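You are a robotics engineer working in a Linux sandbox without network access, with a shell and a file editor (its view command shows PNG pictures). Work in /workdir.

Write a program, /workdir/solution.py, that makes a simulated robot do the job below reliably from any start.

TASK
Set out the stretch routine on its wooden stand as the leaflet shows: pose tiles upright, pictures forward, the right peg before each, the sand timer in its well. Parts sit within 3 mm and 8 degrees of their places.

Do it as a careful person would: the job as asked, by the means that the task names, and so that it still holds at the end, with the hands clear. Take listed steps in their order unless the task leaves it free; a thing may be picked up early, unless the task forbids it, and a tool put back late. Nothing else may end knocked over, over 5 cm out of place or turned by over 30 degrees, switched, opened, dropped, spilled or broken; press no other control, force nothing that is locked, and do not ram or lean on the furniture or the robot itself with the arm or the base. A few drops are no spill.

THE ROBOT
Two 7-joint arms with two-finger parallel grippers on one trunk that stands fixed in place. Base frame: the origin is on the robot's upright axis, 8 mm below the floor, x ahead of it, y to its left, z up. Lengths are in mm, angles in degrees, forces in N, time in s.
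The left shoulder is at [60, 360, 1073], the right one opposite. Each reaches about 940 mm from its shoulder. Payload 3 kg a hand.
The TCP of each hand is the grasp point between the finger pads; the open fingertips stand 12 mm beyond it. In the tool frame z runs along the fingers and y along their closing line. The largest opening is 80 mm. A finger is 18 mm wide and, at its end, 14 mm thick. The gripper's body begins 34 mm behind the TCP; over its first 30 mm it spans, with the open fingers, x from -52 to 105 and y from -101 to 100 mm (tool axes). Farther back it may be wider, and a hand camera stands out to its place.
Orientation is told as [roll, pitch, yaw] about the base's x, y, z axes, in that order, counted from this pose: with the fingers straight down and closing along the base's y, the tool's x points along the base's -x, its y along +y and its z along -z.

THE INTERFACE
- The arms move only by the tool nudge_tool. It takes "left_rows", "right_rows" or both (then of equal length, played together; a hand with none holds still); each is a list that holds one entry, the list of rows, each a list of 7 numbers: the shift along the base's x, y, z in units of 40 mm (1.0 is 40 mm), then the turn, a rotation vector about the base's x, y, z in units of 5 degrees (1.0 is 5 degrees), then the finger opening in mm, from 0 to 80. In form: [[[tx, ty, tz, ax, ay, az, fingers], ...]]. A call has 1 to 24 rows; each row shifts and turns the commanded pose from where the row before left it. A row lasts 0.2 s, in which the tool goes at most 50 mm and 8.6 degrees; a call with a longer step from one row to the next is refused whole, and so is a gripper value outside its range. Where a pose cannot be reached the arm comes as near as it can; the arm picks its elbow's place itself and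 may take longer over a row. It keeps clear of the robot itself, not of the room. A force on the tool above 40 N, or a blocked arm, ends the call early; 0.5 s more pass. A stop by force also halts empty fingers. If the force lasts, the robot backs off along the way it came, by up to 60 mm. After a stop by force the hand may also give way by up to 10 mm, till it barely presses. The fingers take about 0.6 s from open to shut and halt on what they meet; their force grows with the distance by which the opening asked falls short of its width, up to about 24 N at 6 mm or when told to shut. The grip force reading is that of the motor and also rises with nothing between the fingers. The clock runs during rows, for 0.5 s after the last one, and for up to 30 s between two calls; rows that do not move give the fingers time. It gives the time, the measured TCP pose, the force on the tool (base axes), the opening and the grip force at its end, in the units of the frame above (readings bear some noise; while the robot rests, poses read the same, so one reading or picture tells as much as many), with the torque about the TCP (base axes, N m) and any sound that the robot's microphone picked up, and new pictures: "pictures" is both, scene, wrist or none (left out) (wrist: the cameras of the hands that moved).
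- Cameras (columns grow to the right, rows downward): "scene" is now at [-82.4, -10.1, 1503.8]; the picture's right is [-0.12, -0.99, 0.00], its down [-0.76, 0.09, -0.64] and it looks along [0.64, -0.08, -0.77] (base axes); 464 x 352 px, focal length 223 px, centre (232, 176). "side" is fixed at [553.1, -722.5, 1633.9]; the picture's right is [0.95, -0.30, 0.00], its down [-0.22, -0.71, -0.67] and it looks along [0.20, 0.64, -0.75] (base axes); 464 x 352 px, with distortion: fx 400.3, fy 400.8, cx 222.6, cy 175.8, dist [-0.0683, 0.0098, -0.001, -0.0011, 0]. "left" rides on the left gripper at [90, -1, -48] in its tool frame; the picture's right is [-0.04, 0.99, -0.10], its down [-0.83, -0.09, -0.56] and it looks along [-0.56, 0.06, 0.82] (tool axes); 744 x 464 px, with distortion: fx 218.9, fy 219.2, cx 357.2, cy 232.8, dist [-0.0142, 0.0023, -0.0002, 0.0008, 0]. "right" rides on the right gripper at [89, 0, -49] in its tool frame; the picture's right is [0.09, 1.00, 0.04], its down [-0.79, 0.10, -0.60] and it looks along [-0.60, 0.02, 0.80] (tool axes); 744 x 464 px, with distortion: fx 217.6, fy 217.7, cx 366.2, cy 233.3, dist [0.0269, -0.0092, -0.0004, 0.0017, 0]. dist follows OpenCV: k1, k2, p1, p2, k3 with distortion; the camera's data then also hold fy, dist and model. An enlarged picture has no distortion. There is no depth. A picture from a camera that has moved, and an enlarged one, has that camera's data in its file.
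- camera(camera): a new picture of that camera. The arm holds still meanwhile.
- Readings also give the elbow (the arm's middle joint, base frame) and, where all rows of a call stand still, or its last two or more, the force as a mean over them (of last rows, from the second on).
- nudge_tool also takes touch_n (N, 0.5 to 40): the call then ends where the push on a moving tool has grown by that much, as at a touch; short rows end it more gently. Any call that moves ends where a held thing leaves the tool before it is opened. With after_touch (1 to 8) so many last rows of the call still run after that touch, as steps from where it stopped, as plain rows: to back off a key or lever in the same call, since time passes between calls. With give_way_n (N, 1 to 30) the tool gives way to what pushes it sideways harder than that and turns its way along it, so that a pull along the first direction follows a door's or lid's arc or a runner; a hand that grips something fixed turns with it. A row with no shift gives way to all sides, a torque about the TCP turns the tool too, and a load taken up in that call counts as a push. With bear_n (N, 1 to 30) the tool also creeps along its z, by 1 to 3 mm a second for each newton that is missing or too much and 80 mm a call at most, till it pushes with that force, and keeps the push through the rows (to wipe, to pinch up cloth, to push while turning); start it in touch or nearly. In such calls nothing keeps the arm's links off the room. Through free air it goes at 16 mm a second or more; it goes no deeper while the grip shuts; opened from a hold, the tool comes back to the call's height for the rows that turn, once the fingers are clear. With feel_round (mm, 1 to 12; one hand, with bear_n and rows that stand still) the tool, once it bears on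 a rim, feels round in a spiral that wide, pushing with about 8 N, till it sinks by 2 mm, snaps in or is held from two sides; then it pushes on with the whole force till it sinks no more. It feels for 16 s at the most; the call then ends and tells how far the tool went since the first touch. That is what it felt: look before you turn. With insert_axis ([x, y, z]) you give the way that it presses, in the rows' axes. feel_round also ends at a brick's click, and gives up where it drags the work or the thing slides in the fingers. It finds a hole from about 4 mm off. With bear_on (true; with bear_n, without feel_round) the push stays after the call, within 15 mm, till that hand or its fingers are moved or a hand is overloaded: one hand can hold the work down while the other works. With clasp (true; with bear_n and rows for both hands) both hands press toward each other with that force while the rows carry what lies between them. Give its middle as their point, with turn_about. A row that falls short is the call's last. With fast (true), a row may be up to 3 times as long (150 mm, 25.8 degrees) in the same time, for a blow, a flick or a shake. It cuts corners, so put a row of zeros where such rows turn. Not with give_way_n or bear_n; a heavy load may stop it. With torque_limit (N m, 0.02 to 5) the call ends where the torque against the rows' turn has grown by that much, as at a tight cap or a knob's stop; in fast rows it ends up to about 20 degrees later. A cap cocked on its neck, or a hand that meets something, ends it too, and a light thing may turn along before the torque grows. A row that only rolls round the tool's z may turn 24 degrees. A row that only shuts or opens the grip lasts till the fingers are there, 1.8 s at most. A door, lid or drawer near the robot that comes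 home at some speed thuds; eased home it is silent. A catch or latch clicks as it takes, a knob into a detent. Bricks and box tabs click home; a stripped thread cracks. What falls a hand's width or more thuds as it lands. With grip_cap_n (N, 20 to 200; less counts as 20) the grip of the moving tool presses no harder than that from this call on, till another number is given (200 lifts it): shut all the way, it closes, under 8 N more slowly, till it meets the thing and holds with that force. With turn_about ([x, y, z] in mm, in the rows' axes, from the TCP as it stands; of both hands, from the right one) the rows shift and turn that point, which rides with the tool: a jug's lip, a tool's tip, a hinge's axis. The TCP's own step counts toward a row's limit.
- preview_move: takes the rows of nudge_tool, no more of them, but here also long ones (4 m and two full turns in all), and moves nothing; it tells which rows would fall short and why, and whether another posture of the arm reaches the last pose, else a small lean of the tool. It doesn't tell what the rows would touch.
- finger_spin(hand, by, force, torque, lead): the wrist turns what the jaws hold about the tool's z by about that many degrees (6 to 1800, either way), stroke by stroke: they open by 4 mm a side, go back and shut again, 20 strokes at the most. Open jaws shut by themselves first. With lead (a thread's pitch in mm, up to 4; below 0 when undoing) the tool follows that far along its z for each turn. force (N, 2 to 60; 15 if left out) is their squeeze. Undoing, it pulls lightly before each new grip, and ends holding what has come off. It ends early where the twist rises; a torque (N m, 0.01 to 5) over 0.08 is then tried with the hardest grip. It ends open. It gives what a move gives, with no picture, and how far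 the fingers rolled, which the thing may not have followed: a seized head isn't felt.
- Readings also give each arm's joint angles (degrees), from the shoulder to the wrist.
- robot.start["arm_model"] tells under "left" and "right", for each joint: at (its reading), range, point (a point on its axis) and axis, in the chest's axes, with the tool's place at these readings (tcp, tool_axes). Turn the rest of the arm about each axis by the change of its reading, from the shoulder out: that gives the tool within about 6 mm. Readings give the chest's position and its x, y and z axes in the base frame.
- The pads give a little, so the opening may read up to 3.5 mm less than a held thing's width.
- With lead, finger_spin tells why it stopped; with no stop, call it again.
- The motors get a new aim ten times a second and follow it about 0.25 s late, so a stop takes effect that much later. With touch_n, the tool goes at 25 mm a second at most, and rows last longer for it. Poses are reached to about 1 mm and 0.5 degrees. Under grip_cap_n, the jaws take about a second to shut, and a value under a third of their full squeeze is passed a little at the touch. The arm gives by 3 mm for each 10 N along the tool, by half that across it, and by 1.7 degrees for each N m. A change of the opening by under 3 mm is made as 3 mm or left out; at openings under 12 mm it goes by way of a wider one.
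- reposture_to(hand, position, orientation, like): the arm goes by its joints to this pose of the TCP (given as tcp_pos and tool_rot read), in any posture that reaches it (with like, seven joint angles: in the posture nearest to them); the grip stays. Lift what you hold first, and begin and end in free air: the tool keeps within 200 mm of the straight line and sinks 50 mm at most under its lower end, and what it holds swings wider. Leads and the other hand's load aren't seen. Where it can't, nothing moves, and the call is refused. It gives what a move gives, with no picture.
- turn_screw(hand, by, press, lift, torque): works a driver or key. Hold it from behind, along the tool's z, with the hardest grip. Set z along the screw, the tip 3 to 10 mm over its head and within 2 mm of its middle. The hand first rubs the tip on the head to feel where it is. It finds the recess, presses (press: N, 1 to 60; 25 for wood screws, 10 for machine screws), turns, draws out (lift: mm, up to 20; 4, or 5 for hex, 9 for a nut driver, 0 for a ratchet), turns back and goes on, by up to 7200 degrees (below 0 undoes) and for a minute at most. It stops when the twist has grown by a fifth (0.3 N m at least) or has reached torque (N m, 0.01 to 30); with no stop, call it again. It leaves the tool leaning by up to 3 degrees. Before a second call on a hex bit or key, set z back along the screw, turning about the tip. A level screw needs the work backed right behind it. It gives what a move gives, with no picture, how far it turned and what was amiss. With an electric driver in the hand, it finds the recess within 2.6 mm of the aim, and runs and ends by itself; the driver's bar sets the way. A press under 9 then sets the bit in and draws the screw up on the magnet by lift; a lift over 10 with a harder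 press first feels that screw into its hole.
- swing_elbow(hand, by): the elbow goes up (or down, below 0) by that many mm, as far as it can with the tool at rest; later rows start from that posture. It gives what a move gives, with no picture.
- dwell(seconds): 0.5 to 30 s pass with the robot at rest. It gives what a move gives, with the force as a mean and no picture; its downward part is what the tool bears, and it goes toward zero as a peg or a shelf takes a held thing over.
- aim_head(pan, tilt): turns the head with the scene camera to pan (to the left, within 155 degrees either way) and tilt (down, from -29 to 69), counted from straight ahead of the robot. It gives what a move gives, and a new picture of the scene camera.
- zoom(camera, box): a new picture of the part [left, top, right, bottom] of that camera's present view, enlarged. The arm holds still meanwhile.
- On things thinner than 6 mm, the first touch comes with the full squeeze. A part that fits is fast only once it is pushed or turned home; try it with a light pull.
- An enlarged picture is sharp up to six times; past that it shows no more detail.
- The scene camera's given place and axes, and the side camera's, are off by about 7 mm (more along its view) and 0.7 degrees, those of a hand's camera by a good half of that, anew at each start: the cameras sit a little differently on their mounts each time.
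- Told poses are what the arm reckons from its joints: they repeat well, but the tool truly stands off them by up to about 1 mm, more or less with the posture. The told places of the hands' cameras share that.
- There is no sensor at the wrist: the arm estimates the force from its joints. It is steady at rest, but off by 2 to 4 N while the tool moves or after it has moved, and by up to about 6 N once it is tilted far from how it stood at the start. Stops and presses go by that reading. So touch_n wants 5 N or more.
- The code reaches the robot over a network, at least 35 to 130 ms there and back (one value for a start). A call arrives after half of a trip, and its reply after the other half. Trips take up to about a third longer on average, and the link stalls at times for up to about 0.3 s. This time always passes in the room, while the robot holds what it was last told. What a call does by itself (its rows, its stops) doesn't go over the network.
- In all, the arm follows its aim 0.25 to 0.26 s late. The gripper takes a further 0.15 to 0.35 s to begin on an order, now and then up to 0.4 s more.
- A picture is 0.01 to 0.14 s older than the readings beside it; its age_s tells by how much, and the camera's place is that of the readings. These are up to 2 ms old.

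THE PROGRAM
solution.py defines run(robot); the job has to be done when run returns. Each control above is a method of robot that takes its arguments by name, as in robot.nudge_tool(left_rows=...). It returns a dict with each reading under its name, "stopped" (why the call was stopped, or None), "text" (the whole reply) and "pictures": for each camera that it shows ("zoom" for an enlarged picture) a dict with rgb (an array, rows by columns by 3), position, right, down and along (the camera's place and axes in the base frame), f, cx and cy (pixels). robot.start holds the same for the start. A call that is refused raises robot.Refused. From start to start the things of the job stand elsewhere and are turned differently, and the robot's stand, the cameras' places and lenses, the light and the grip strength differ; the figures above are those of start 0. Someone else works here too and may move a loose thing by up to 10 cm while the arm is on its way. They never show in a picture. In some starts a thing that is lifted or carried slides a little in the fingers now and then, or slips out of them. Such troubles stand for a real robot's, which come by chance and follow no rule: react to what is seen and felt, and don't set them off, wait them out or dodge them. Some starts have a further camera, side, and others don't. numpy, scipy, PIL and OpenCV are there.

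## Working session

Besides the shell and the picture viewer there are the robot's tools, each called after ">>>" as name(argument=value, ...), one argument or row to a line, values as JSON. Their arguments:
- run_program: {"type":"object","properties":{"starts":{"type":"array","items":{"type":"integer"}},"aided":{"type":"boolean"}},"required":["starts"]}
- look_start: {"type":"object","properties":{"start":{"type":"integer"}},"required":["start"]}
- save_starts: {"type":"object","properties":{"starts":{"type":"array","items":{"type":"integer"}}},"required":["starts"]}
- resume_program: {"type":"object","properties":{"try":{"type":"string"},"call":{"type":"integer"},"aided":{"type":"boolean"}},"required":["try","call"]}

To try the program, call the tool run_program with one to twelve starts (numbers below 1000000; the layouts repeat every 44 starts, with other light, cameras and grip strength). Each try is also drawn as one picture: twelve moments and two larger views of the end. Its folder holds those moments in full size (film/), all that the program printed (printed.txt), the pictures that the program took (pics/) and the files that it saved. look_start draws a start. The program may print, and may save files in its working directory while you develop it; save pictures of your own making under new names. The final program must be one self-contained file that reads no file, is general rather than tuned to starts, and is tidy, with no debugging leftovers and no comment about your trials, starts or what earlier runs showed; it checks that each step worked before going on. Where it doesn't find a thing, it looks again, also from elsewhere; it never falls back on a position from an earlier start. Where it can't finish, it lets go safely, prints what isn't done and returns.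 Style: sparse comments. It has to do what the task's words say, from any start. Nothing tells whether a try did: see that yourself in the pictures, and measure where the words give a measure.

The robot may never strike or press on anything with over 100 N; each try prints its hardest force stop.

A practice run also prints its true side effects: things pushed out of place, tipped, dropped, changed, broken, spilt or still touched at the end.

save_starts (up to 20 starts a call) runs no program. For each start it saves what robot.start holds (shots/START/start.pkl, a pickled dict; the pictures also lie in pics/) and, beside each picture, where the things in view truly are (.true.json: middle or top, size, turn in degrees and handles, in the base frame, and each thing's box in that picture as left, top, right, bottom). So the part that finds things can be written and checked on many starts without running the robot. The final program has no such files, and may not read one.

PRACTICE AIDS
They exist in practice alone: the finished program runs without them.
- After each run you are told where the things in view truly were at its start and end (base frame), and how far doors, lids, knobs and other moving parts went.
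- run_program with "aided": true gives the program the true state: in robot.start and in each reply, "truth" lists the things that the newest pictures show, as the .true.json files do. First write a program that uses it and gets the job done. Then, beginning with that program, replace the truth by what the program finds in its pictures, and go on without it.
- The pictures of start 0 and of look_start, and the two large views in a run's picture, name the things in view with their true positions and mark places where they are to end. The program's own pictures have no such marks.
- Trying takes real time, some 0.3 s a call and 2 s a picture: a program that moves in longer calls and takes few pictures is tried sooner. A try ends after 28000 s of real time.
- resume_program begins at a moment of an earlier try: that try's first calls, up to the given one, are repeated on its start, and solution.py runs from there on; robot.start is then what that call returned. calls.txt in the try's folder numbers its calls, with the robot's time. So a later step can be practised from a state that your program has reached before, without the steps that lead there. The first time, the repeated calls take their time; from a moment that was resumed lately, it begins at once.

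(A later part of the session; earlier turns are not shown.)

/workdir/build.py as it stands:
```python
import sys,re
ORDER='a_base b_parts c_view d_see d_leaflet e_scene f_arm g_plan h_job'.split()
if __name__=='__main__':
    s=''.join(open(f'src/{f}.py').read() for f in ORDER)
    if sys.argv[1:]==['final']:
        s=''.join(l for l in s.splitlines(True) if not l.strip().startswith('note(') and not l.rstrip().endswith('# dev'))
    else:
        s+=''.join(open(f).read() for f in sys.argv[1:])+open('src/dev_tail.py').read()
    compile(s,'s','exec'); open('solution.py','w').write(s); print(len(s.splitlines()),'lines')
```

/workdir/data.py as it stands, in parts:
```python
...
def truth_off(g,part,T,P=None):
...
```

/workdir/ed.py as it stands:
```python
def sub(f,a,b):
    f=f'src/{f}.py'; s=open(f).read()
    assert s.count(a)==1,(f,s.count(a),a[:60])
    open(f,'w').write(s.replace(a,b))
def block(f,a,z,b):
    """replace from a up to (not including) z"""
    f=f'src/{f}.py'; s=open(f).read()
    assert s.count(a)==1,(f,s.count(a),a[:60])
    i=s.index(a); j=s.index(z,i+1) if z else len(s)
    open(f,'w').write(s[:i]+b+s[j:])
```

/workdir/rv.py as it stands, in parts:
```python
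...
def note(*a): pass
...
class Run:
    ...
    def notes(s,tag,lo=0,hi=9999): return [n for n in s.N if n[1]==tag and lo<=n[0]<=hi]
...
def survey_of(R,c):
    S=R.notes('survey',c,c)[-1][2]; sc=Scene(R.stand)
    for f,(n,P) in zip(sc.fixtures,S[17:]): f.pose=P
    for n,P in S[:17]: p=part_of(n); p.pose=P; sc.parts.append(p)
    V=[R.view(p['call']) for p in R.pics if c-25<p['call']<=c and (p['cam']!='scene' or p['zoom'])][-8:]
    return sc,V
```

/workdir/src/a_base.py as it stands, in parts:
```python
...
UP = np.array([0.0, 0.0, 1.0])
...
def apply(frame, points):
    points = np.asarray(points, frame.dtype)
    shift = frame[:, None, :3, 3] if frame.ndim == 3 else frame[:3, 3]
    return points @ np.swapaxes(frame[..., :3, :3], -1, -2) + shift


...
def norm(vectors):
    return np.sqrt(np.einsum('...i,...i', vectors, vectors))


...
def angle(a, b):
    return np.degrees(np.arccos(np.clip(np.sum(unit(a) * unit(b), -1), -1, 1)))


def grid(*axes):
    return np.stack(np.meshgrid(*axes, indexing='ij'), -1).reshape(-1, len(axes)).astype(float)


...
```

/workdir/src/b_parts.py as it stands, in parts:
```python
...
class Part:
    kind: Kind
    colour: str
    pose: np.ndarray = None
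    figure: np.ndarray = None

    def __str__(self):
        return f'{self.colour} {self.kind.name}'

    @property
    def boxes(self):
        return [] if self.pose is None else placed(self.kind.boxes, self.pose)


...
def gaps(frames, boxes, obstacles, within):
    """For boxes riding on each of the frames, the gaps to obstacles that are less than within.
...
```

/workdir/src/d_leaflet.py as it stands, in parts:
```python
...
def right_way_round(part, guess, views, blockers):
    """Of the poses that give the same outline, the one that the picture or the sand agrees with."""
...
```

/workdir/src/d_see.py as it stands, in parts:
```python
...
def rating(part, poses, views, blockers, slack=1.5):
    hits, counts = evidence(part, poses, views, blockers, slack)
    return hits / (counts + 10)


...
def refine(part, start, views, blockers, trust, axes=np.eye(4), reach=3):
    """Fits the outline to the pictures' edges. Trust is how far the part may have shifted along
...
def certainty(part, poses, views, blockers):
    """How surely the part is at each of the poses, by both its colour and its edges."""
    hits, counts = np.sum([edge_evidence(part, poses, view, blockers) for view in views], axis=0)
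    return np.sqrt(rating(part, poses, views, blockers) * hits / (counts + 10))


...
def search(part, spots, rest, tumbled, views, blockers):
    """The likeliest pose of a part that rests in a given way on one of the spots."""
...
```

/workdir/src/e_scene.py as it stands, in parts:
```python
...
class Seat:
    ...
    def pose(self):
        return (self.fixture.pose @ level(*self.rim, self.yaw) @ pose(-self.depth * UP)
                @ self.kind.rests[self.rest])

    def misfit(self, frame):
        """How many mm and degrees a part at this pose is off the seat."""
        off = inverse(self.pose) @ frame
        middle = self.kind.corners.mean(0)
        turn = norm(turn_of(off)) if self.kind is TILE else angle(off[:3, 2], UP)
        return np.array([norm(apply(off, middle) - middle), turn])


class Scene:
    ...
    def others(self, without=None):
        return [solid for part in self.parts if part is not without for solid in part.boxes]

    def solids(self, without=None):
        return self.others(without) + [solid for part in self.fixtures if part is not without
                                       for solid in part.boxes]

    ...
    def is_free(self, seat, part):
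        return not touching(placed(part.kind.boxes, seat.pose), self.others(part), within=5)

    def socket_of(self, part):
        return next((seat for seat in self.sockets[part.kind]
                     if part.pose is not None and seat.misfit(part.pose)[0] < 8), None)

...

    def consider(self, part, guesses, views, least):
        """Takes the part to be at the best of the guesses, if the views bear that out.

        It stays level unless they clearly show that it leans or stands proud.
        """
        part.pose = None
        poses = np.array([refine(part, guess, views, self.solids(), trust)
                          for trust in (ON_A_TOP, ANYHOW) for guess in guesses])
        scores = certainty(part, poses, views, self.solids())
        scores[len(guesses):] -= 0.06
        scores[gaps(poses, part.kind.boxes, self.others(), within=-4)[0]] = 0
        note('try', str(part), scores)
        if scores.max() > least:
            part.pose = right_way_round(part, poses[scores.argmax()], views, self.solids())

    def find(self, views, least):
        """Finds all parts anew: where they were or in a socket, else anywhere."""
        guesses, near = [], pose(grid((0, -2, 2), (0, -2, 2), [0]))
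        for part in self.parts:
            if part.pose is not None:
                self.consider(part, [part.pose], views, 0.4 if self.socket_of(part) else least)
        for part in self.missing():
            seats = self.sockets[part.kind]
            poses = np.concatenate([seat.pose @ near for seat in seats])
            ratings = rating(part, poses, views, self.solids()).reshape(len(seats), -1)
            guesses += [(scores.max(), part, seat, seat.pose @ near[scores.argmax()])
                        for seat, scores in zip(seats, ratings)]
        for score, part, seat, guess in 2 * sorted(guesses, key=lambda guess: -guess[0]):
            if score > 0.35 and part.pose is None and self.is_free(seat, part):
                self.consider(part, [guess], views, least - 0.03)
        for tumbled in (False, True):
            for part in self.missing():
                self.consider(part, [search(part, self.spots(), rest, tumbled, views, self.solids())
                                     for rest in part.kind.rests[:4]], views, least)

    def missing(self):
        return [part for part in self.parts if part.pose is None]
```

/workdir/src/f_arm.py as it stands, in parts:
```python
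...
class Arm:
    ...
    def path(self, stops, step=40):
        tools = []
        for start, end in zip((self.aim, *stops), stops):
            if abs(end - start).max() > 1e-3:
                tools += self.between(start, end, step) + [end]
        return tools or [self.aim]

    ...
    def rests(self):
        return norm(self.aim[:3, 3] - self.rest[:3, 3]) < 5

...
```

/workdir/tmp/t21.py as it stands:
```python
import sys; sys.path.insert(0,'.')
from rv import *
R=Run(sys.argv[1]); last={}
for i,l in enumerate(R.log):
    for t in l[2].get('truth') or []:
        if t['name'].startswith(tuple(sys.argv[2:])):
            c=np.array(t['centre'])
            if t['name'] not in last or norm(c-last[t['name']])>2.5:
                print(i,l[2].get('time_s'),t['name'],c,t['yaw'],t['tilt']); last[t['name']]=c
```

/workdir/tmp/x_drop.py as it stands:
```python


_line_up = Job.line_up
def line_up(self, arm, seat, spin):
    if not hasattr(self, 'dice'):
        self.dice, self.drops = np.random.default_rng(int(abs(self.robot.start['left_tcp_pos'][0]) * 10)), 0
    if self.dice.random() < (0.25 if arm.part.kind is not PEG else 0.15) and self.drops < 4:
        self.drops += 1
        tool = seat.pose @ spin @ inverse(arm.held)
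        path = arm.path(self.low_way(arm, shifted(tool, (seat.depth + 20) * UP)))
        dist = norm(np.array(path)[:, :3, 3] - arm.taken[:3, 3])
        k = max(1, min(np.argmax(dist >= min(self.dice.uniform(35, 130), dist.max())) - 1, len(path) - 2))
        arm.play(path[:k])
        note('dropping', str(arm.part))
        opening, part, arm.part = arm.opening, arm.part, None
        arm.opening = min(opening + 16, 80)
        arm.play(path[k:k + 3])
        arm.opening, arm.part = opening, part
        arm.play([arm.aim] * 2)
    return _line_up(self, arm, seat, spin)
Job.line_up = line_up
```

```bash
cd /workdir && export OMP_NUM_THREADS=1 && python - <<'E'
from ed import *
sub('b_parts',"""    figure: np.ndarray = None
""","""    figure: np.ndarray = None
    certainty: float = 0
""")
block('e_scene',"    def consider(self","    def missing(self)",'''    def consider(self, part, guesses, views, least):
        """Takes the part to be at the best of the guesses, if that is the surest place so far.

        It stays level unless the views clearly show that it leans or stands proud.
        """
        blockers = self.solids(part)
        poses = np.array([refine(part, guess, views, blockers, trust)
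                          for trust in (ON_A_TOP, ANYHOW) for guess in guesses])
        scores = certainty(part, poses, views, blockers)
        scores[len(guesses):] -= 0.06
        scores[gaps(poses, part.kind.boxes, self.others(part), within=-4)[0]] = 0
        note('try', str(part), scores)
        if scores.max() > max(least, part.certainty + 0.05):
            part.pose = right_way_round(part, poses[scores.argmax()], views, blockers)
            part.certainty = scores.max()

    def find_in_sockets(self, views, least):
        guesses, near = [], pose(grid((0, -2, 2), (0, -2, 2), [0]))
        for part in self.missing():
            seats = self.sockets[part.kind]
            poses = np.concatenate([seat.pose @ near for seat in seats])
            ratings = rating(part, poses, views, self.solids()).reshape(len(seats), -1)
            guesses += [(scores.max(), part, seat, seat.pose @ near[scores.argmax()])
                        for seat, scores in zip(seats, ratings)]
        for score, part, seat, guess in 2 * sorted(guesses, key=lambda guess: -guess[0]):
            if score > 0.35 and part.pose is None and self.is_free(seat, part):
                self.consider(part, [guess], views, least)

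    def find(self, views, least):
        """Finds all parts anew: where they were or in a socket, else anywhere."""
        for part in self.parts:
            if part.pose is not None:
                seated, before = self.socket_of(part), part.pose
                part.pose, part.certainty = None, 0
                self.consider(part, [before], views, 0.4 if seated else least)
            else:
                part.certainty = 0
        self.find_in_sockets(views, least - 0.03)
        for tumbled, within in ((False, np.inf), (True, np.inf), (True, 35)):
            for part in self.parts:
                if part.certainty < 0.6 and not self.socket_of(part, within=2.5):
                    spots = self.spots()
                    if part.pose is not None:
                        spots = spots[norm((spots - apply(part.pose, part.kind.heart))[:, :2]) < within]
                    self.consider(part, [search(part, spots, rest, tumbled, views, self.solids(part))
                                         for rest in part.kind.rests[:4]], views, least)

''')
sub('e_scene',"""    def socket_of(self, part):
        return next((seat for seat in self.sockets[part.kind]
                     if part.pose is not None and seat.misfit(part.pose)[0] < 8), None)""","""    def socket_of(self, part, within=8):
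        return next((seat for seat in self.sockets[part.kind]
                     if part.pose is not None and seat.misfit(part.pose)[0] < within), None)""")
sub('e_scene',"""            if part.pose is not None:
                seated, before = self.socket_of(part), part.pose
                part.pose, part.certainty = None, 0
                self.consider(part, [before], views, 0.4 if seated else least)
            else:
                part.certainty = 0
""","""            seated, before = self.socket_of(part), part.pose
            part.pose, part.certainty = None, 0
            if before is not None:
                self.consider(part, [before], views, 0.4 if seated else least)
""")
E
cat > tmp/t34.py <<'E'
import sys,time; sys.path.insert(0,'.')
from rv import *
import rv
from multiprocessing import Pool
def one(a):
    run,call=a.split(':')[:2]; call=int(call); R=Run(run)
    if call==0: call=R.notes('survey')[0][0]
    sc,V=survey_of(R,call); T=[t for v in V[::-1] for t in v.pic['reply'].get('truth') or []]
    rv.right_way_round=lambda p,g,*a:g
    was=[p.pose for p in sc.parts]; t0=time.time()
    if a.count(':')>1:
        for p in sc.parts: p.pose=None
    sc.find(V,.48); out=f'{a} {time.time()-t0:.0f}s'
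    for p,w in zip(sc.parts,was):
        if p.pose is None: out+=f' | {p} MISSING'; continue
        if sc.socket_of(p,2.5): continue
        off,t=truth_off(vars(rv),p,T)
        out+=f' | {p} {p.certainty:.2f} tilt{angle(p.pose[:3,2],UP):.0f}'+(f'/{t["tilt"]} e{norm(off):.1f}' if t else '')
    return out
with Pool(2) as P:
    for r in P.imap(one,sys.argv[1:]): print(r,flush=True)
E
timeout 578 python tmp/t34.py 015_start3:288 014_start49:{80,445,588,730,1372} 014_start50:80 014_start55:{105,282,745} 014_start59:142 014_start54:250 015_start{1,3,5,6,11,14}:0:x
```

```text
015_start3:288 50s | purple tile 0.66 tilt119/61 e0.9 | white sand timer 0.57 tilt0 | black peg 0.64 tilt0/0 e0.6
014_start49:80 78s | pink tile 0.62 tilt12/13 e1.4 | white sand timer 0.57 tilt0 | black peg 0.59 tilt0/0 e0.6 | red peg 0.63 tilt90/90 e1.0
014_start49:445 231s | pink tile 0.57 tilt19/22 e2.9 | orange tile MISSING | yellow tile 0.66 tilt177/2 e1.6 | green tile 0.50 tilt92/2 e304.1 | teal tile 0.57 tilt4/2 e3.6 | blue tile 0.68 tilt130/128 e3.0 | white sand timer 0.58 tilt0 | black peg 0.60 tilt0/0 e1.0 | red peg 0.64 tilt90/90 e1.1
014_start49:588 143s | pink tile 0.62 tilt16/19 e1.7 | orange tile 0.71 tilt178/0 e1.7 | yellow tile 0.70 tilt90/90 e2.3 | green tile 0.58 tilt91/88 e2.7 | teal tile 0.69 tilt1/0 e1.7 | blue tile 0.74 tilt71/109 e0.9 | white sand timer 0.56 tilt0 | black peg 0.57 tilt0/0 e0.6 | red peg 0.63 tilt90/90 e1.3
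014_start49:730 148s | pink tile 0.61 tilt16/19 e1.4 | orange tile 0.65 tilt180/0 e1.6 | yellow tile 0.69 tilt90/90 e2.3 | green tile 0.57 tilt89/88 e3.0 | teal tile 0.67 tilt117/64 e1.9 | blue tile 0.76 tilt69/109 e1.3 | white sand timer 0.57 tilt0 | black peg 0.60 tilt0/0 e0.6 | red peg 0.64 tilt90/90 e1.4
014_start49:1372 183s | pink tile 0.62 tilt16/17 e1.5 | orange tile 0.65 tilt1/0 e1.8 | yellow tile 0.69 tilt90/90 e2.7 | green tile 0.52 tilt92/88 e105.7 | teal tile 0.69 tilt112/67 e1.3 | blue tile 0.69 tilt118/62 e1.8 | white sand timer 0.58 tilt0 | black peg 0.59 tilt0/0 e0.5 | red peg 0.64 tilt90/90 e1.9
014_start50:80 2s | pink tile 0.71 tilt90/90 e0.4 | green tile 0.68 tilt10/10 e1.2 | white sand timer 0.62 tilt0 | black peg 0.61 tilt90/90 e0.8 | white peg 0.67 tilt0/0 e0.4 | red peg 0.68 tilt2/1 e0.9
014_start55:105 67s | orange tile MISSING | purple tile 0.60 tilt13/11 e2.2 | white sand timer 0.65 tilt0 | black peg 0.57 tilt0/0 e1.0
014_start55:282 36s | orange tile 0.60 tilt90/90 e4.0 | purple tile 0.68 tilt0/0 e1.1 | white sand timer 0.65 tilt0 | black peg 0.57 tilt0/0 e0.9
014_start55:745 37s | orange tile 0.55 tilt30/150 e1.0
014_start59:142 99s | yellow tile 0.56 tilt102/101 e1.6 | white sand timer 0.55 tilt0 | black peg 0.58 tilt90/90 e1.3 | red peg 0.62 tilt0/0 e0.8 | red peg 0.64 tilt0/0 e1.3
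014_start54:250 42s | purple tile 0.76 tilt90/90 e1.2 | grey tile 0.58 tilt96/95 e1.2 | white sand timer 0.64 tilt0
```

```bash
cd /workdir && export OMP_NUM_THREADS=1 && python - <<'E'
from ed import *
sub('e_scene',"if scores.max() > max(least, part.certainty + 0.05):","if scores.max() > least:")
sub('e_scene',"if that is the surest place so far.","if the views bear that out.")
sub('e_scene',"""                    self.consider(part, [search(part, spots, rest, tumbled, views, self.solids(part))
                                         for rest in part.kind.rests[:4]], views, least)
""","""                    guesses = [search(part, spots, rest, tumbled, views, self.solids(part))
                               for rest in part.kind.rests[:4]]
                    self.consider(part, guesses, views, max(least, part.certainty + 0.05 * tumbled))
""")
E
timeout 578 python tmp/t34.py 015_start{1,3,5,6,11,14}:0:x; python build.py tmp/x_drop.py
```

```text
015_start1:0:x 54s | white sand timer 0.57 tilt0 | black peg 0.68 tilt0/0 e1.0 | red peg 0.62 tilt103/105 e1.0
015_start3:0:x 37s | white sand timer 0.58 tilt0 | black peg 0.70 tilt0/0 e0.5
015_start5:0:x 46s | white sand timer 0.59 tilt0 | black peg 0.65 tilt0/0 e0.8 | red peg 0.67 tilt90/90 e0.8
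015_start6:0:x 57s | white sand timer 0.61 tilt0 | black peg 0.66 tilt90/90 e1.2 | white peg 0.71 tilt0/0 e0.5 | red peg 0.65 tilt2/1 e0.5
015_start11:0:x 44s | white sand timer 0.60 tilt0 | black peg 0.58 tilt0/0 e1.5
015_start14:0:x 53s | white sand timer 0.60 tilt0 | black peg 0.70 tilt0/0 e0.8 | red peg 0.70 tilt0/0 e0.9 | red peg 0.72 tilt2/2 e1.0
1841 lines
```

>>> run_program(
  starts=[44,46,48,51,52,53,57,60,61,62],
  aided=true,
)

```text
start 44: the program ran to its end; ended at 1642 s after 849 calls; force stops 0; side effects: none; picture: runs/016_start44/film.png
truly, at the start (base frame, mm): cobra pose tile middle [714.0, 132.0, 844.0], turned -96.0 degrees; left twist pose tile middle [838.0, 119.0, 844.0], turned 84.0 degrees; right twist pose tile middle [776.0, 126.0, 844.0], turned 84.0 degrees; half plank pose tile middle [722.0, -375.0, 844.0], turned 84.0 degrees; child pose tile middle [784.0, -382.0, 844.0], turned 84.0 degrees; down dog pose tile middle [574.0, -362.0, 841.0], turned 91.0 degrees; tall kneeling pose tile middle [661.0, -369.0, 844.0], turned -96.0 degrees; side bend pose tile middle [653.0, 139.0, 844.0], turned 85.0 degrees; breath peg middle [625.0, -6.0, 826.0], turned -96.0 degrees; breath peg middle [616.0, -89.0, 826.0], turned -96.0 degrees; breath peg middle [603.0, -215.0, 826.0], turned -96.0 degrees; breath peg middle [669.0, 56.0, 812.0], turned 119.0 degrees; breath peg middle [607.0, -173.0, 826.0], turned 174.0 degrees; breath peg middle [616.0, -305.0, 822.0], turned 172.0 degrees; breath peg middle [621.0, -48.0, 826.0], turned -96.0 degrees; breath peg middle [612.0, -131.0, 826.0], turned 99.0 degrees
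truly, at the end (base frame, mm): cobra pose tile middle [836.0, 11.0, 877.0], turned -96.0 degrees; left twist pose tile middle [827.0, -61.0, 877.0], turned -96.0 degrees; right twist pose tile middle [820.0, -135.0, 877.0], turned -96.0 degrees; half plank pose tile middle [812.0, -208.0, 877.0], turned -96.0 degrees; child pose tile middle [772.0, 18.0, 849.0], turned -96.0 degrees; down dog pose tile middle [764.0, -55.0, 849.0], turned -96.0 degrees; tall kneeling pose tile middle [756.0, -129.0, 849.0], turned -96.0 degrees; side bend pose tile middle [748.0, -202.0, 849.0], turned -96.0 degrees; breath peg middle [803.0, 15.0, 860.0], turned -98.0 degrees; breath peg middle [787.0, -132.0, 860.0], turned -71.0 degrees; breath peg middle [724.0, -125.0, 832.0], turned -98.0 degrees; breath peg middle [740.0, 22.0, 832.0], turned -21.0 degrees; breath peg middle [780.0, -205.0, 860.0], turned -179.0 degrees; breath peg middle [716.0, -199.0, 832.0], turned 127.0 degrees; breath peg middle [796.0, -58.0, 860.0], turned -105.0 degrees; breath peg middle [732.0, -52.0, 832.0], turned 91.0 degrees
the yellow tile has slipped out of the fingers
the teal tile has slipped out of the fingers
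the teal tile has slipped out of the fingers
the teal tile does not seem to be where it was
the teal tile has slipped out of the fingers
the teal tile has slipped out of the fingers
the white peg does not seem to be where it was
real 2413 in calls 1541 cpu 516

start 46: the program ran to its end; ended at 1409 s after 799 calls; force stops 0; side effects: none; picture: runs/016_start46/film.png
truly, at the start (base frame, mm): cobra pose tile middle [812.0, 250.0, 853.0], turned -86.0 degrees; left twist pose tile middle [725.0, -262.0, 853.0], turned -86.0 degrees; right twist pose tile middle [787.0, -257.0, 853.0], turned 94.0 degrees; half plank pose tile middle [849.0, -253.0, 853.0], turned -86.0 degrees; child pose tile middle [688.0, 241.0, 853.0], turned -86.0 degrees; down dog pose tile middle [626.0, 236.0, 853.0], turned -86.0 degrees; tall kneeling pose tile middle [750.0, 245.0, 853.0], turned -86.0 degrees; side bend pose tile middle [663.0, -266.0, 853.0], turned 94.0 degrees; breath peg middle [625.0, 89.0, 835.0], turned 167.0 degrees; breath peg middle [637.0, -79.0, 835.0], turned -138.0 degrees; breath peg middle [640.0, -121.0, 835.0], turned -86.0 degrees; breath peg middle [605.0, 176.0, 831.0], turned 134.0 degrees; breath peg middle [644.0, -163.0, 835.0], turned 5.0 degrees; breath peg middle [631.0, 5.0, 835.0], turned -66.0 degrees; breath peg middle [634.0, -37.0, 835.0], turned -152.0 degrees; breath peg middle [628.0, 47.0, 835.0], turned 116.0 degrees
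truly, at the end (base frame, mm): cobra pose tile middle [829.0, 144.0, 886.0], turned -86.0 degrees; left twist pose tile middle [834.0, 70.0, 886.0], turned -86.0 degrees; right twist pose tile middle [840.0, -3.0, 886.0], turned -86.0 degrees; half plank pose tile middle [845.0, -77.0, 886.0], turned -86.0 degrees; child pose tile middle [765.0, 139.0, 858.0], turned -86.0 degrees; down dog pose tile middle [770.0, 65.0, 858.0], turned -87.0 degrees; tall kneeling pose tile middle [776.0, -9.0, 858.0], turned -87.0 degrees; side bend pose tile middle [781.0, -82.0, 858.0], turned -86.0 degrees; breath peg middle [749.0, -84.0, 841.0], turned -168.0 degrees; breath peg middle [808.0, -6.0, 869.0], turned -137.0 degrees; breath peg middle [744.0, -10.0, 841.0], turned -88.0 degrees; breath peg middle [813.0, -80.0, 869.0], turned 137.0 degrees; breath peg middle [733.0, 137.0, 841.0], turned -27.0 degrees; breath peg middle [738.0, 63.0, 841.0], turned -65.0 degrees; breath peg middle [802.0, 67.0, 869.0], turned -155.0 degrees; breath peg middle [797.0, 141.0, 869.0], turned 117.0 degrees
the pink tile has slipped out of the fingers
the green tile has slipped out of the fingers
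the purple tile has slipped out of the fingers
the grey tile has slipped out of the fingers
the grey tile does not seem to be where it was
the black peg has slipped out of the fingers
real 1801 in calls 1421 cpu 171

start 48: the program ran to its end; ended at 1397 s after 801 calls; force stops 0; side effects: none; picture: runs/016_start48/film.png
truly, at the start (base frame, mm): cobra pose tile middle [811.0, -140.0, 846.0], turned 96.0 degrees; left twist pose tile middle [823.0, 367.0, 846.0], turned 96.0 degrees; right twist pose tile middle [638.0, 349.0, 846.0], turned 96.0 degrees; half plank pose tile middle [750.0, -147.0, 846.0], turned 96.0 degrees; child pose tile middle [688.0, -153.0, 846.0], turned -84.0 degrees; down dog pose tile middle [761.0, 361.0, 846.0], turned 96.0 degrees; tall kneeling pose tile middle [700.0, 355.0, 846.0], turned 96.0 degrees; side bend pose tile middle [873.0, -134.0, 846.0], turned -84.0 degrees; breath peg middle [640.0, 201.0, 828.0], turned 153.0 degrees; breath peg middle [636.0, 243.0, 828.0], turned -153.0 degrees; breath peg middle [661.0, -8.0, 828.0], turned 84.0 degrees; breath peg middle [649.0, 118.0, 828.0], turned 60.0 degrees; breath peg middle [653.0, 76.0, 828.0], turned 31.0 degrees; breath peg middle [665.0, -49.0, 828.0], turned -40.0 degrees; breath peg middle [657.0, 34.0, 828.0], turned -162.0 degrees; breath peg middle [645.0, 159.0, 828.0], turned -53.0 degrees
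truly, at the end (base frame, mm): cobra pose tile middle [844.0, 262.0, 879.0], turned -84.0 degrees; left twist pose tile middle [813.0, 464.0, 834.0], turned -84.0 degrees; right twist pose tile middle [858.0, 115.0, 879.0], turned -84.0 degrees; half plank pose tile middle [866.0, 41.0, 879.0], turned -84.0 degrees; child pose tile middle [780.0, 256.0, 851.0], turned -84.0 degrees; down dog pose tile middle [787.0, 182.0, 851.0], turned -84.0 degrees; tall kneeling pose tile middle [795.0, 109.0, 851.0], turned -84.0 degrees; side bend pose tile middle [802.0, 34.0, 851.0], turned -85.0 degrees; breath peg middle [770.0, 32.0, 834.0], turned 167.0 degrees; breath peg middle [763.0, 105.0, 834.0], turned -153.0 degrees; breath peg middle [827.0, 112.0, 862.0], turned 108.0 degrees; breath peg middle [748.0, 252.0, 834.0], turned 60.0 degrees; breath peg middle [834.0, 38.0, 862.0], turned 30.0 degrees; breath peg middle [811.0, 259.0, 862.0], turned -38.0 degrees; breath peg middle [820.0, 185.0, 862.0], turned -162.0 degrees; breath peg middle [755.0, 179.0, 834.0], turned -64.0 degrees
the yellow tile has slipped out of the fingers
the orange tile has slipped out of the fingers
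the fingers did not get hold of the yellow tile
the yellow tile has slipped out of the fingers
the white peg has slipped out of the fingers
not done: the orange tile is not in its place
real 1784 in calls 1370 cpu 194

start 51: the program ran to its end; ended at 1220 s after 716 calls; force stops 0; side effects: none; picture: runs/016_start51/film.png
truly, at the start (base frame, mm): cobra pose tile middle [731.0, -188.0, 845.0], turned 91.0 degrees; left twist pose tile middle [793.0, -187.0, 845.0], turned -89.0 degrees; right twist pose tile middle [855.0, -186.0, 845.0], turned 91.0 degrees; half plank pose tile middle [639.0, 313.0, 842.0], turned 91.0 degrees; child pose tile middle [849.0, 318.0, 845.0], turned -89.0 degrees; down dog pose tile middle [669.0, -189.0, 845.0], turned -89.0 degrees; tall kneeling pose tile middle [725.0, 316.0, 845.0], turned 91.0 degrees; side bend pose tile middle [787.0, 317.0, 845.0], turned -89.0 degrees; breath peg middle [655.0, 42.0, 827.0], turned -32.0 degrees; breath peg middle [653.0, 168.0, 827.0], turned 179.0 degrees; breath peg middle [656.0, -84.0, 827.0], turned -134.0 degrees; breath peg middle [639.0, 247.0, 823.0], turned 64.0 degrees; breath peg middle [656.0, -42.0, 827.0], turned 169.0 degrees; breath peg middle [654.0, 126.0, 827.0], turned -22.0 degrees; breath peg middle [655.0, 0.0, 827.0], turned 45.0 degrees; breath peg middle [654.0, 84.0, 827.0], turned 149.0 degrees
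truly, at the end (base frame, mm): cobra pose tile middle [860.0, 211.0, 878.0], turned -89.0 degrees; left twist pose tile middle [861.0, 136.0, 878.0], turned -90.0 degrees; right twist pose tile middle [862.0, 63.0, 878.0], turned -89.0 degrees; half plank pose tile middle [862.0, -11.0, 878.0], turned -90.0 degrees; child pose tile middle [796.0, 209.0, 850.0], turned -89.0 degrees; down dog pose tile middle [796.0, 135.0, 850.0], turned -89.0 degrees; tall kneeling pose tile middle [798.0, 62.0, 850.0], turned -89.0 degrees; side bend pose tile middle [799.0, -12.0, 850.0], turned -90.0 degrees; breath peg middle [828.0, 210.0, 861.0], turned -36.0 degrees; breath peg middle [766.0, 62.0, 833.0], turned 167.0 degrees; breath peg middle [829.0, 62.0, 861.0], turned -137.0 degrees; breath peg middle [764.0, 209.0, 833.0], turned 124.0 degrees; breath peg middle [830.0, -12.0, 861.0], turned -154.0 degrees; breath peg middle [766.0, -12.0, 833.0], turned -5.0 degrees; breath peg middle [828.0, 136.0, 861.0], turned 42.0 degrees; breath peg middle [765.0, 135.0, 833.0], turned 143.0 degrees
the pink tile has slipped out of the fingers
the yellow tile has slipped out of the fingers
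the yellow tile has slipped out of the fingers
the yellow tile has slipped out of the fingers
the black peg has slipped out of the fingers
real 1604 in calls 1247 cpu 162

start 52: the program ran to its end; ended at 1709 s after 842 calls; force stops 0; side effects: rt tall kneeling on the floor; picture: runs/016_start52/film.png
truly, at the start (base frame, mm): cobra pose tile middle [764.0, -303.0, 838.0], turned -96.0 degrees; left twist pose tile middle [878.0, 192.0, 838.0], turned -96.0 degrees; right twist pose tile middle [887.0, -316.0, 838.0], turned -96.0 degrees; half plank pose tile middle [754.0, 205.0, 838.0], turned -96.0 degrees; child pose tile middle [826.0, -309.0, 838.0], turned -96.0 degrees; down dog pose tile middle [939.0, 186.0, 838.0], turned -96.0 degrees; tall kneeling pose tile middle [816.0, 199.0, 838.0], turned -96.0 degrees; side bend pose tile middle [702.0, -296.0, 838.0], turned -96.0 degrees; breath peg middle [727.0, 60.0, 820.0], turned -96.0 degrees; breath peg middle [719.0, -24.0, 820.0], turned -96.0 degrees; breath peg middle [706.0, -149.0, 820.0], turned -96.0 degrees; breath peg middle [772.0, 119.0, 816.0], turned 2.0 degrees; breath peg middle [710.0, -107.0, 820.0], turned -96.0 degrees; breath peg middle [701.0, -191.0, 820.0], turned -96.0 degrees; breath peg middle [723.0, 18.0, 820.0], turned -96.0 degrees; breath peg middle [714.0, -65.0, 820.0], turned -96.0 degrees
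truly, at the end (base frame, mm): cobra pose tile middle [937.0, 79.0, 871.0], turned -96.0 degrees; left twist pose tile middle [878.0, 192.0, 838.0], turned -96.0 degrees; right twist pose tile middle [921.0, -69.0, 871.0], turned -96.0 degrees; half plank pose tile middle [914.0, -142.0, 871.0], turned -95.0 degrees; child pose tile middle [873.0, 86.0, 843.0], turned -96.0 degrees; down dog pose tile middle [866.0, 12.0, 843.0], turned -96.0 degrees; tall kneeling pose tile middle [438.0, -437.0, -6.0], turned -173.0 degrees; side bend pose tile middle [850.0, -136.0, 843.0], turned -96.0 degrees; breath peg middle [833.0, 15.0, 826.0], turned -101.0 degrees; breath peg middle [827.0, -59.0, 826.0], turned -109.0 degrees; breath peg middle [897.0, 8.0, 854.0], turned -107.0 degrees; breath peg middle [841.0, 88.0, 826.0], turned -13.0 degrees; breath peg middle [882.0, -139.0, 854.0], turned -94.0 degrees; breath peg middle [905.0, 82.0, 854.0], turned -107.0 degrees; breath peg middle [890.0, -65.0, 854.0], turned -96.0 degrees; breath peg middle [819.0, -132.0, 826.0], turned -94.0 degrees
the white sand timer does not seem to be where it was
the pink tile has slipped out of the fingers
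the pink tile has slipped out of the fingers
the yellow tile has slipped out of the fingers
the teal tile has slipped out of the fingers
not done: the orange tile is not in its place
not done: the purple tile is not in its place
real 2990 in calls 1501 cpu 1000

start 53: the program ran to its end; ended at 1207 s after 667 calls; force stops 0; side effects: none; picture: runs/016_start53/film.png
truly, at the start (base frame, mm): cobra pose tile middle [598.0, -235.0, 853.0], turned -94.0 degrees; left twist pose tile middle [698.0, 263.0, 853.0], turned -94.0 degrees; right twist pose tile middle [722.0, -244.0, 853.0], turned -94.0 degrees; half plank pose tile middle [574.0, 272.0, 853.0], turned -94.0 degrees; child pose tile middle [660.0, -239.0, 853.0], turned -94.0 degrees; down dog pose tile middle [760.0, 259.0, 853.0], turned -94.0 degrees; tall kneeling pose tile middle [636.0, 268.0, 853.0], turned -94.0 degrees; side bend pose tile middle [537.0, -230.0, 853.0], turned -94.0 degrees; breath peg middle [551.0, 127.0, 835.0], turned -94.0 degrees; breath peg middle [545.0, 43.0, 835.0], turned -94.0 degrees; breath peg middle [536.0, -83.0, 835.0], turned -94.0 degrees; breath peg middle [556.0, 211.0, 831.0], turned 163.0 degrees; breath peg middle [539.0, -41.0, 835.0], turned -94.0 degrees; breath peg middle [533.0, -125.0, 835.0], turned -94.0 degrees; breath peg middle [548.0, 85.0, 835.0], turned -94.0 degrees; breath peg middle [579.0, 0.0, 820.0], turned 84.0 degrees
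truly, at the end (base frame, mm): cobra pose tile middle [761.0, 152.0, 886.0], turned -95.0 degrees; left twist pose tile middle [755.0, 78.0, 886.0], turned -94.0 degrees; right twist pose tile middle [750.0, 4.0, 886.0], turned -94.0 degrees; half plank pose tile middle [744.0, -70.0, 886.0], turned -94.0 degrees; child pose tile middle [697.0, 157.0, 858.0], turned -94.0 degrees; down dog pose tile middle [691.0, 82.0, 858.0], turned -95.0 degrees; tall kneeling pose tile middle [686.0, 9.0, 858.0], turned -94.0 degrees; side bend pose tile middle [681.0, -65.0, 858.0], turned -94.0 degrees; breath peg middle [729.0, 154.0, 869.0], turned -91.0 degrees; breath peg middle [723.0, 80.0, 869.0], turned -95.0 degrees; breath peg middle [654.0, 11.0, 841.0], turned -93.0 degrees; breath peg middle [665.0, 159.0, 841.0], turned -167.0 degrees; breath peg middle [712.0, -68.0, 869.0], turned -97.0 degrees; breath peg middle [659.0, 85.0, 841.0], turned -78.0 degrees; breath peg middle [718.0, 6.0, 869.0], turned -94.0 degrees; breath peg middle [648.0, -63.0, 841.0], turned 145.0 degrees
the blue tile has slipped out of the fingers
the purple tile has slipped out of the fingers
the purple tile has slipped out of the fingers
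the white sand timer has slipped out of the fingers
real 1789 in calls 1211 cpu 235

start 57: the program ran to its end; ended at 2465 s after 1307 calls; force stops 0; side effects: none; picture: runs/016_start57/film.png
truly, at the start (base frame, mm): cobra pose tile middle [763.0, 330.0, 841.0], turned -89.0 degrees; left twist pose tile middle [712.0, -176.0, 841.0], turned 91.0 degrees; right twist pose tile middle [825.0, 331.0, 841.0], turned 91.0 degrees; half plank pose tile middle [836.0, -173.0, 841.0], turned -89.0 degrees; child pose tile middle [678.0, 334.0, 838.0], turned -91.0 degrees; down dog pose tile middle [774.0, -174.0, 841.0], turned 91.0 degrees; tall kneeling pose tile middle [887.0, 332.0, 841.0], turned -89.0 degrees; side bend pose tile middle [898.0, -172.0, 841.0], turned 91.0 degrees; breath peg middle [692.0, 181.0, 823.0], turned -89.0 degrees; breath peg middle [698.0, -71.0, 823.0], turned 13.0 degrees; breath peg middle [696.0, 13.0, 823.0], turned 11.0 degrees; breath peg middle [692.0, 263.0, 819.0], turned 46.0 degrees; breath peg middle [697.0, -29.0, 823.0], turned -93.0 degrees; breath peg middle [693.0, 139.0, 823.0], turned 161.0 degrees; breath peg middle [694.0, 97.0, 823.0], turned 44.0 degrees; breath peg middle [732.0, 61.0, 808.0], turned 91.0 degrees
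truly, at the end (base frame, mm): cobra pose tile middle [894.0, 223.0, 874.0], turned -88.0 degrees; left twist pose tile middle [897.0, 149.0, 874.0], turned -88.0 degrees; right twist pose tile middle [899.0, 76.0, 874.0], turned -88.0 degrees; half plank pose tile middle [901.0, 2.0, 874.0], turned -88.0 degrees; child pose tile middle [831.0, 221.0, 846.0], turned -88.0 degrees; down dog pose tile middle [833.0, 148.0, 846.0], turned -88.0 degrees; tall kneeling pose tile middle [835.0, 74.0, 846.0], turned -88.0 degrees; side bend pose tile middle [838.0, 0.0, 846.0], turned -88.0 degrees; breath peg middle [801.0, 147.0, 829.0], turned -113.0 degrees; breath peg middle [867.0, 75.0, 857.0], turned 9.0 degrees; breath peg middle [865.0, 148.0, 857.0], turned 8.0 degrees; breath peg middle [799.0, 221.0, 829.0], turned 104.0 degrees; breath peg middle [869.0, 1.0, 857.0], turned -70.0 degrees; breath peg middle [863.0, 222.0, 857.0], turned 125.0 degrees; breath peg middle [803.0, 73.0, 829.0], turned 49.0 degrees; breath peg middle [806.0, -1.0, 829.0], turned 62.0 degrees
the purple tile has slipped out of the fingers
the pink tile has slipped out of the fingers
the orange tile has slipped out of the fingers
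the orange tile could not be lifted safely
the orange tile could not be lifted safely
the orange tile does not go into its seat
the orange tile does not go into its seat
the orange tile has slipped out of the fingers
the orange tile has slipped out of the fingers
the green tile could not be lifted safely
the blue tile does not seem to be where it was
the blue tile has slipped out of the fingers
real 3407 in calls 2355 cpu 584

start 60: the program ran to its end; ended at 933 s after 533 calls; force stops 0; side effects: none; picture: runs/016_start60/film.png
truly, at the start (base frame, mm): cobra pose tile middle [715.0, 138.0, 845.0], turned 86.0 degrees; left twist pose tile middle [777.0, 133.0, 845.0], turned -94.0 degrees; right twist pose tile middle [556.0, -356.0, 845.0], turned 86.0 degrees; half plank pose tile middle [679.0, -365.0, 845.0], turned -94.0 degrees; child pose tile middle [653.0, 142.0, 845.0], turned 84.0 degrees; down dog pose tile middle [741.0, -369.0, 845.0], turned 86.0 degrees; tall kneeling pose tile middle [592.0, 147.0, 845.0], turned 86.0 degrees; side bend pose tile middle [617.0, -360.0, 845.0], turned 86.0 degrees; breath peg middle [569.0, 1.0, 827.0], turned 62.0 degrees; breath peg middle [563.0, -83.0, 827.0], turned -94.0 degrees; breath peg middle [554.0, -208.0, 827.0], turned -94.0 degrees; breath peg middle [603.0, 77.0, 823.0], turned 145.0 degrees; breath peg middle [557.0, -167.0, 827.0], turned -94.0 degrees; breath peg middle [568.0, -303.0, 823.0], turned -91.0 degrees; breath peg middle [566.0, -41.0, 827.0], turned -26.0 degrees; breath peg middle [560.0, -125.0, 827.0], turned 111.0 degrees
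truly, at the end (base frame, mm): cobra pose tile middle [778.0, 26.0, 878.0], turned -94.0 degrees; left twist pose tile middle [773.0, -47.0, 878.0], turned -94.0 degrees; right twist pose tile middle [767.0, -121.0, 878.0], turned -94.0 degrees; half plank pose tile middle [763.0, -195.0, 878.0], turned -94.0 degrees; child pose tile middle [714.0, 31.0, 850.0], turned -94.0 degrees; down dog pose tile middle [709.0, -43.0, 850.0], turned -94.0 degrees; tall kneeling pose tile middle [704.0, -116.0, 850.0], turned -94.0 degrees; side bend pose tile middle [698.0, -190.0, 850.0], turned -94.0 degrees; breath peg middle [746.0, 29.0, 861.0], turned 63.0 degrees; breath peg middle [736.0, -119.0, 861.0], turned -95.0 degrees; breath peg middle [741.0, -46.0, 861.0], turned -95.0 degrees; breath peg middle [730.0, -193.0, 861.0], turned 148.0 degrees; breath peg middle [683.0, 33.0, 833.0], turned -64.0 degrees; breath peg middle [667.0, -188.0, 833.0], turned 154.0 degrees; breath peg middle [672.0, -114.0, 833.0], turned -39.0 degrees; breath peg middle [677.0, -41.0, 833.0], turned 113.0 degrees
the black peg has slipped out of the fingers
the red peg has slipped out of the fingers
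real 1317 in calls 959 cpu 148

start 61: the program ran to its end; ended at 1357 s after 740 calls; force stops 0; side effects: none; picture: runs/016_start61/film.png
truly, at the start (base frame, mm): cobra pose tile middle [709.0, -153.0, 858.0], turned -85.0 degrees; left twist pose tile middle [731.0, 355.0, 858.0], turned -85.0 degrees; right twist pose tile middle [833.0, -143.0, 858.0], turned -85.0 degrees; half plank pose tile middle [608.0, 345.0, 858.0], turned -85.0 degrees; child pose tile middle [771.0, -148.0, 858.0], turned -85.0 degrees; down dog pose tile middle [793.0, 360.0, 858.0], turned -85.0 degrees; tall kneeling pose tile middle [669.0, 350.0, 858.0], turned -85.0 degrees; side bend pose tile middle [647.0, -158.0, 858.0], turned -85.0 degrees; breath peg middle [607.0, 197.0, 840.0], turned -85.0 degrees; breath peg middle [614.0, 114.0, 840.0], turned -85.0 degrees; breath peg middle [624.0, -12.0, 840.0], turned -85.0 degrees; breath peg middle [604.0, 239.0, 840.0], turned -85.0 degrees; breath peg middle [621.0, 30.0, 840.0], turned -85.0 degrees; breath peg middle [668.0, -96.0, 836.0], turned 68.0 degrees; breath peg middle [611.0, 156.0, 840.0], turned -85.0 degrees; breath peg middle [617.0, 72.0, 840.0], turned -85.0 degrees
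truly, at the end (base frame, mm): cobra pose tile middle [811.0, 254.0, 891.0], turned -86.0 degrees; left twist pose tile middle [816.0, 179.0, 891.0], turned -86.0 degrees; right twist pose tile middle [822.0, 106.0, 891.0], turned -85.0 degrees; half plank pose tile middle [828.0, 32.0, 891.0], turned -86.0 degrees; child pose tile middle [747.0, 248.0, 863.0], turned -85.0 degrees; down dog pose tile middle [753.0, 174.0, 863.0], turned -86.0 degrees; tall kneeling pose tile middle [758.0, 101.0, 863.0], turned -86.0 degrees; side bend pose tile middle [764.0, 27.0, 863.0], turned -86.0 degrees; breath peg middle [721.0, 172.0, 846.0], turned -78.0 degrees; breath peg middle [791.0, 103.0, 874.0], turned -82.0 degrees; breath peg middle [784.0, 177.0, 874.0], turned -83.0 degrees; breath peg middle [796.0, 30.0, 874.0], turned -80.0 degrees; breath peg middle [715.0, 246.0, 846.0], turned -134.0 degrees; breath peg middle [732.0, 25.0, 846.0], turned 61.0 degrees; breath peg middle [727.0, 99.0, 846.0], turned -83.0 degrees; breath peg middle [778.0, 251.0, 874.0], turned -88.0 degrees
the yellow tile has slipped out of the fingers
the yellow tile has slipped out of the fingers
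the yellow tile has slipped out of the fingers
the purple tile has slipped out of the fingers
the purple tile does not go into its seat
real 1750 in calls 1341 cpu 238

start 62: the program ran to its end; ended at 2059 s after 1102 calls; force stops 1, the hardest at 40 N; side effects: none; picture: runs/016_start62/film.png
truly, at the start (base frame, mm): cobra pose tile middle [820.0, -184.0, 849.0], turned 96.0 degrees; left twist pose tile middle [943.0, -170.0, 849.0], turned 96.0 degrees; right twist pose tile middle [704.0, 311.0, 849.0], turned 96.0 degrees; half plank pose tile middle [758.0, -191.0, 849.0], turned 96.0 degrees; child pose tile middle [765.0, 317.0, 849.0], turned -84.0 degrees; down dog pose tile middle [889.0, 331.0, 849.0], turned 96.0 degrees; tall kneeling pose tile middle [827.0, 324.0, 849.0], turned -84.0 degrees; side bend pose tile middle [881.0, -177.0, 849.0], turned 96.0 degrees; breath peg middle [703.0, 205.0, 831.0], turned 2.0 degrees; breath peg middle [717.0, 80.0, 831.0], turned 58.0 degrees; breath peg middle [708.0, 163.0, 831.0], turned -153.0 degrees; breath peg middle [730.0, -46.0, 831.0], turned -66.0 degrees; breath peg middle [721.0, 38.0, 831.0], turned -122.0 degrees; breath peg middle [766.0, -119.0, 817.0], turned -129.0 degrees; breath peg middle [726.0, -4.0, 831.0], turned 28.0 degrees; breath peg middle [712.0, 121.0, 831.0], turned -149.0 degrees
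truly, at the end (base frame, mm): 
the teal tile has slipped out of the fingers
the orange tile has slipped out of the fingers
the grey tile has slipped out of the fingers
the grey tile has slipped out of the fingers
the right arm did not get there: out of reach
the grey tile does not seem to be where it was
the grey tile has slipped out of the fingers
not done: the orange tile is not in its place
not done: the red peg is not in its place
real 2759 in calls 1938 cpu 472
```

```bash
cd /workdir && export OMP_NUM_THREADS=1 && python summ.py 016_start52 all | cut -c1-230 | head -60; python tmp/t21.py 016_start52 'tall kneeling' | head -30
```

```text
== 016_start52
 [survey 51 missing []]
51 purple tile c3.6 l w52 l30 ->stand g(0,52.2) 14 -1 ok
74 purple tile c1.2 r w52 l48 ->stand g(-0,52.0) 0 ok
93 white sand timer c1.0 r w26 l30 ->stand !97 the white sand timer does not seem to be where it was [survey 116 missing ['purple tile']] [survey 133 missing ['purple tile']]
133 pink tile c3.4 r w52 l24 ->stand g(-0,52.0) (drop) FAIL !146 the pink tile has slipped out of the fingers [survey 165 missing ['purple tile']] [survey 184 missing ['purple tile']]
184 pink tile c11.5 r w72 l1 ->stand g(-0,71.0) (drop) FAIL !198 the pink tile has slipped out of the fingers [survey 219 missing ['purple tile']] [survey 240 missing ['purple tile']]
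240 pink tile c13.0 r w52 l20 ->mat g(-0,50.9) -0 ok
259 pink tile c7.0 l w52 l15 ->stand g(1,51.0) ERR@271[-2.1  0.5 -0.4] ERR@275[-0.  -0.4  2.5] SLIDE@279[-5.  0.  2.] ERR@279[ 1.2 -0.1 -3.3] ERR@282[ 1.4  0.3 -3.2] -2 -3 ok
287 yellow tile c3.4 r w52 l10 ->stand g(-0,52.0) (drop) FAIL !304 the yellow tile has slipped out of the fingers [survey 324 missing ['purple tile']] [survey 345 missing ['purple tile']]
345 yellow tile c3.7 r w52 l20 ->stand g(-0,52.0) 0 ok
364 yellow tile c1.7 r w52 l48 ->stand g(-0,51.7) -0 ok
384 green tile c2.9 r w52 l60 ->stand g(0,51.2) -0 ok
403 teal tile c2.8 r w52 l30 ->stand g(0,52.0) (drop) FAIL !415 the teal tile has slipped out of the fingers [survey 437 missing ['purple tile']] [survey 458 missing ['purple tile']]
458 teal tile c3.6 r w52 l31 ->stand g(0,52.0) -0 ok
478 teal tile c1.7 l w52 l48 ->stand g(-1,52.0) 0 ok
502 blue tile c3.1 l w52 l39 ->stand g(0,52.0) ERR@513[ 2.   0.5 -1. ] ERR@516[ 2.3  0.3 -1. ] ERR@519[ 1.9 -0.2 -1.7] -1 ok
523 grey tile c1.5 r w52 l21 ->stand g(0,52.0) -1 ok
543 red peg c1.4 l w14 l38 ->stand g(-0,12.8) 0 ok
569 white peg c2.8 l w14 l45 ->stand g(-0,12.8) -0 ok
592 white peg c1.4 r w14 l38 ->stand g(-0,13.0) -0 ok
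618 black peg c1.1 r w14 l30 ->stand g(0,13.0) -1 ok
641 black peg c1.1 l w14 l30 ->stand g(-0,13.0) -0 ok
664 red peg c1.1 l w14 l30 ->stand g(0,13.0) -0 ok
687 white peg c1.1 r w14 l30 ->stand g(0,12.8) -0 ok
716 red peg c1.1 r w14 l30 ->stand g(-1,13.0) SLIDE@730[-2.  0.  1.] ERR@730[-1.3 -0.3 -1.9] ERR@734[-1.2  0.4 -2.5] 10 -2 -2 ok
741 white sand timer c1.2 r w26 l30 ->stand g(0,24.8) SLIDE@758[-3.  0.  2.] -0 ok [survey 785 missing ['purple tile']] [survey 804 missing ['purple tile']] [survey 825 missing ['purple tile']] [survey 842 missing ['purple tile']]
0 0.0 tall kneeling pose tile [816. 199. 838.] -96.0 0
60 124.8 tall kneeling pose tile [816. 199. 861.] -96.0 0
62 130.4 tall kneeling pose tile [824.  16. 884.] -98.0 0
63 131.6 tall kneeling pose tile [865.  11. 884.] -98.0 0
66 135.2 tall kneeling pose tile [866.  11. 867.] -98.0 0
69 138.8 tall kneeling pose tile [866.  11. 858.] -98.0 0
70 143.8 tall kneeling pose tile [866.  11. 854.] -95.0 0
71 145.6 tall kneeling pose tile [866.  11. 844.] -96.0 0
83 168.8 tall kneeling pose tile [866.  11. 866.] -96.0 0
85 171.4 tall kneeling pose tile [858. -63. 890.] -96.0 0
87 172.9 tall kneeling pose tile [858. -62. 883.] -96.0 0
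88 174.9 tall kneeling pose tile [858. -61. 865.] -96.0 0
91 178.9 tall kneeling pose tile [858. -62. 843.] -96.0 0
95 185.9 tall kneeling pose tile [ 749. -215.  864.] -102.0 23
96 187.2 tall kneeling pose tile [ 740. -216.  861.] -102.0 36
98 190.1 tall kneeling pose tile [ 893. -204.  908.] -96.0 36
100 192.2 tall kneeling pose tile [ 752. -109.  908.] -96.0 36
102 194.2 tall kneeling pose tile [ 639. -228.  908.] -96.0 36
104 198.2 tall kneeling pose tile [ 400. -460. 1076.] -180.0 66
124 260.5 tall kneeling pose tile [ 894. -217.  907.] -96.0 35
126 262.6 tall kneeling pose tile [ 751. -102.  907.] -96.0 35
128 264.6 tall kneeling pose tile [ 626. -225.  907.] -96.0 35
130 268.6 tall kneeling pose tile [ 399. -460. 1076.] -180.0 66
135 303.5 tall kneeling pose tile [ 438. -437.   -6.] -173.0 90
```

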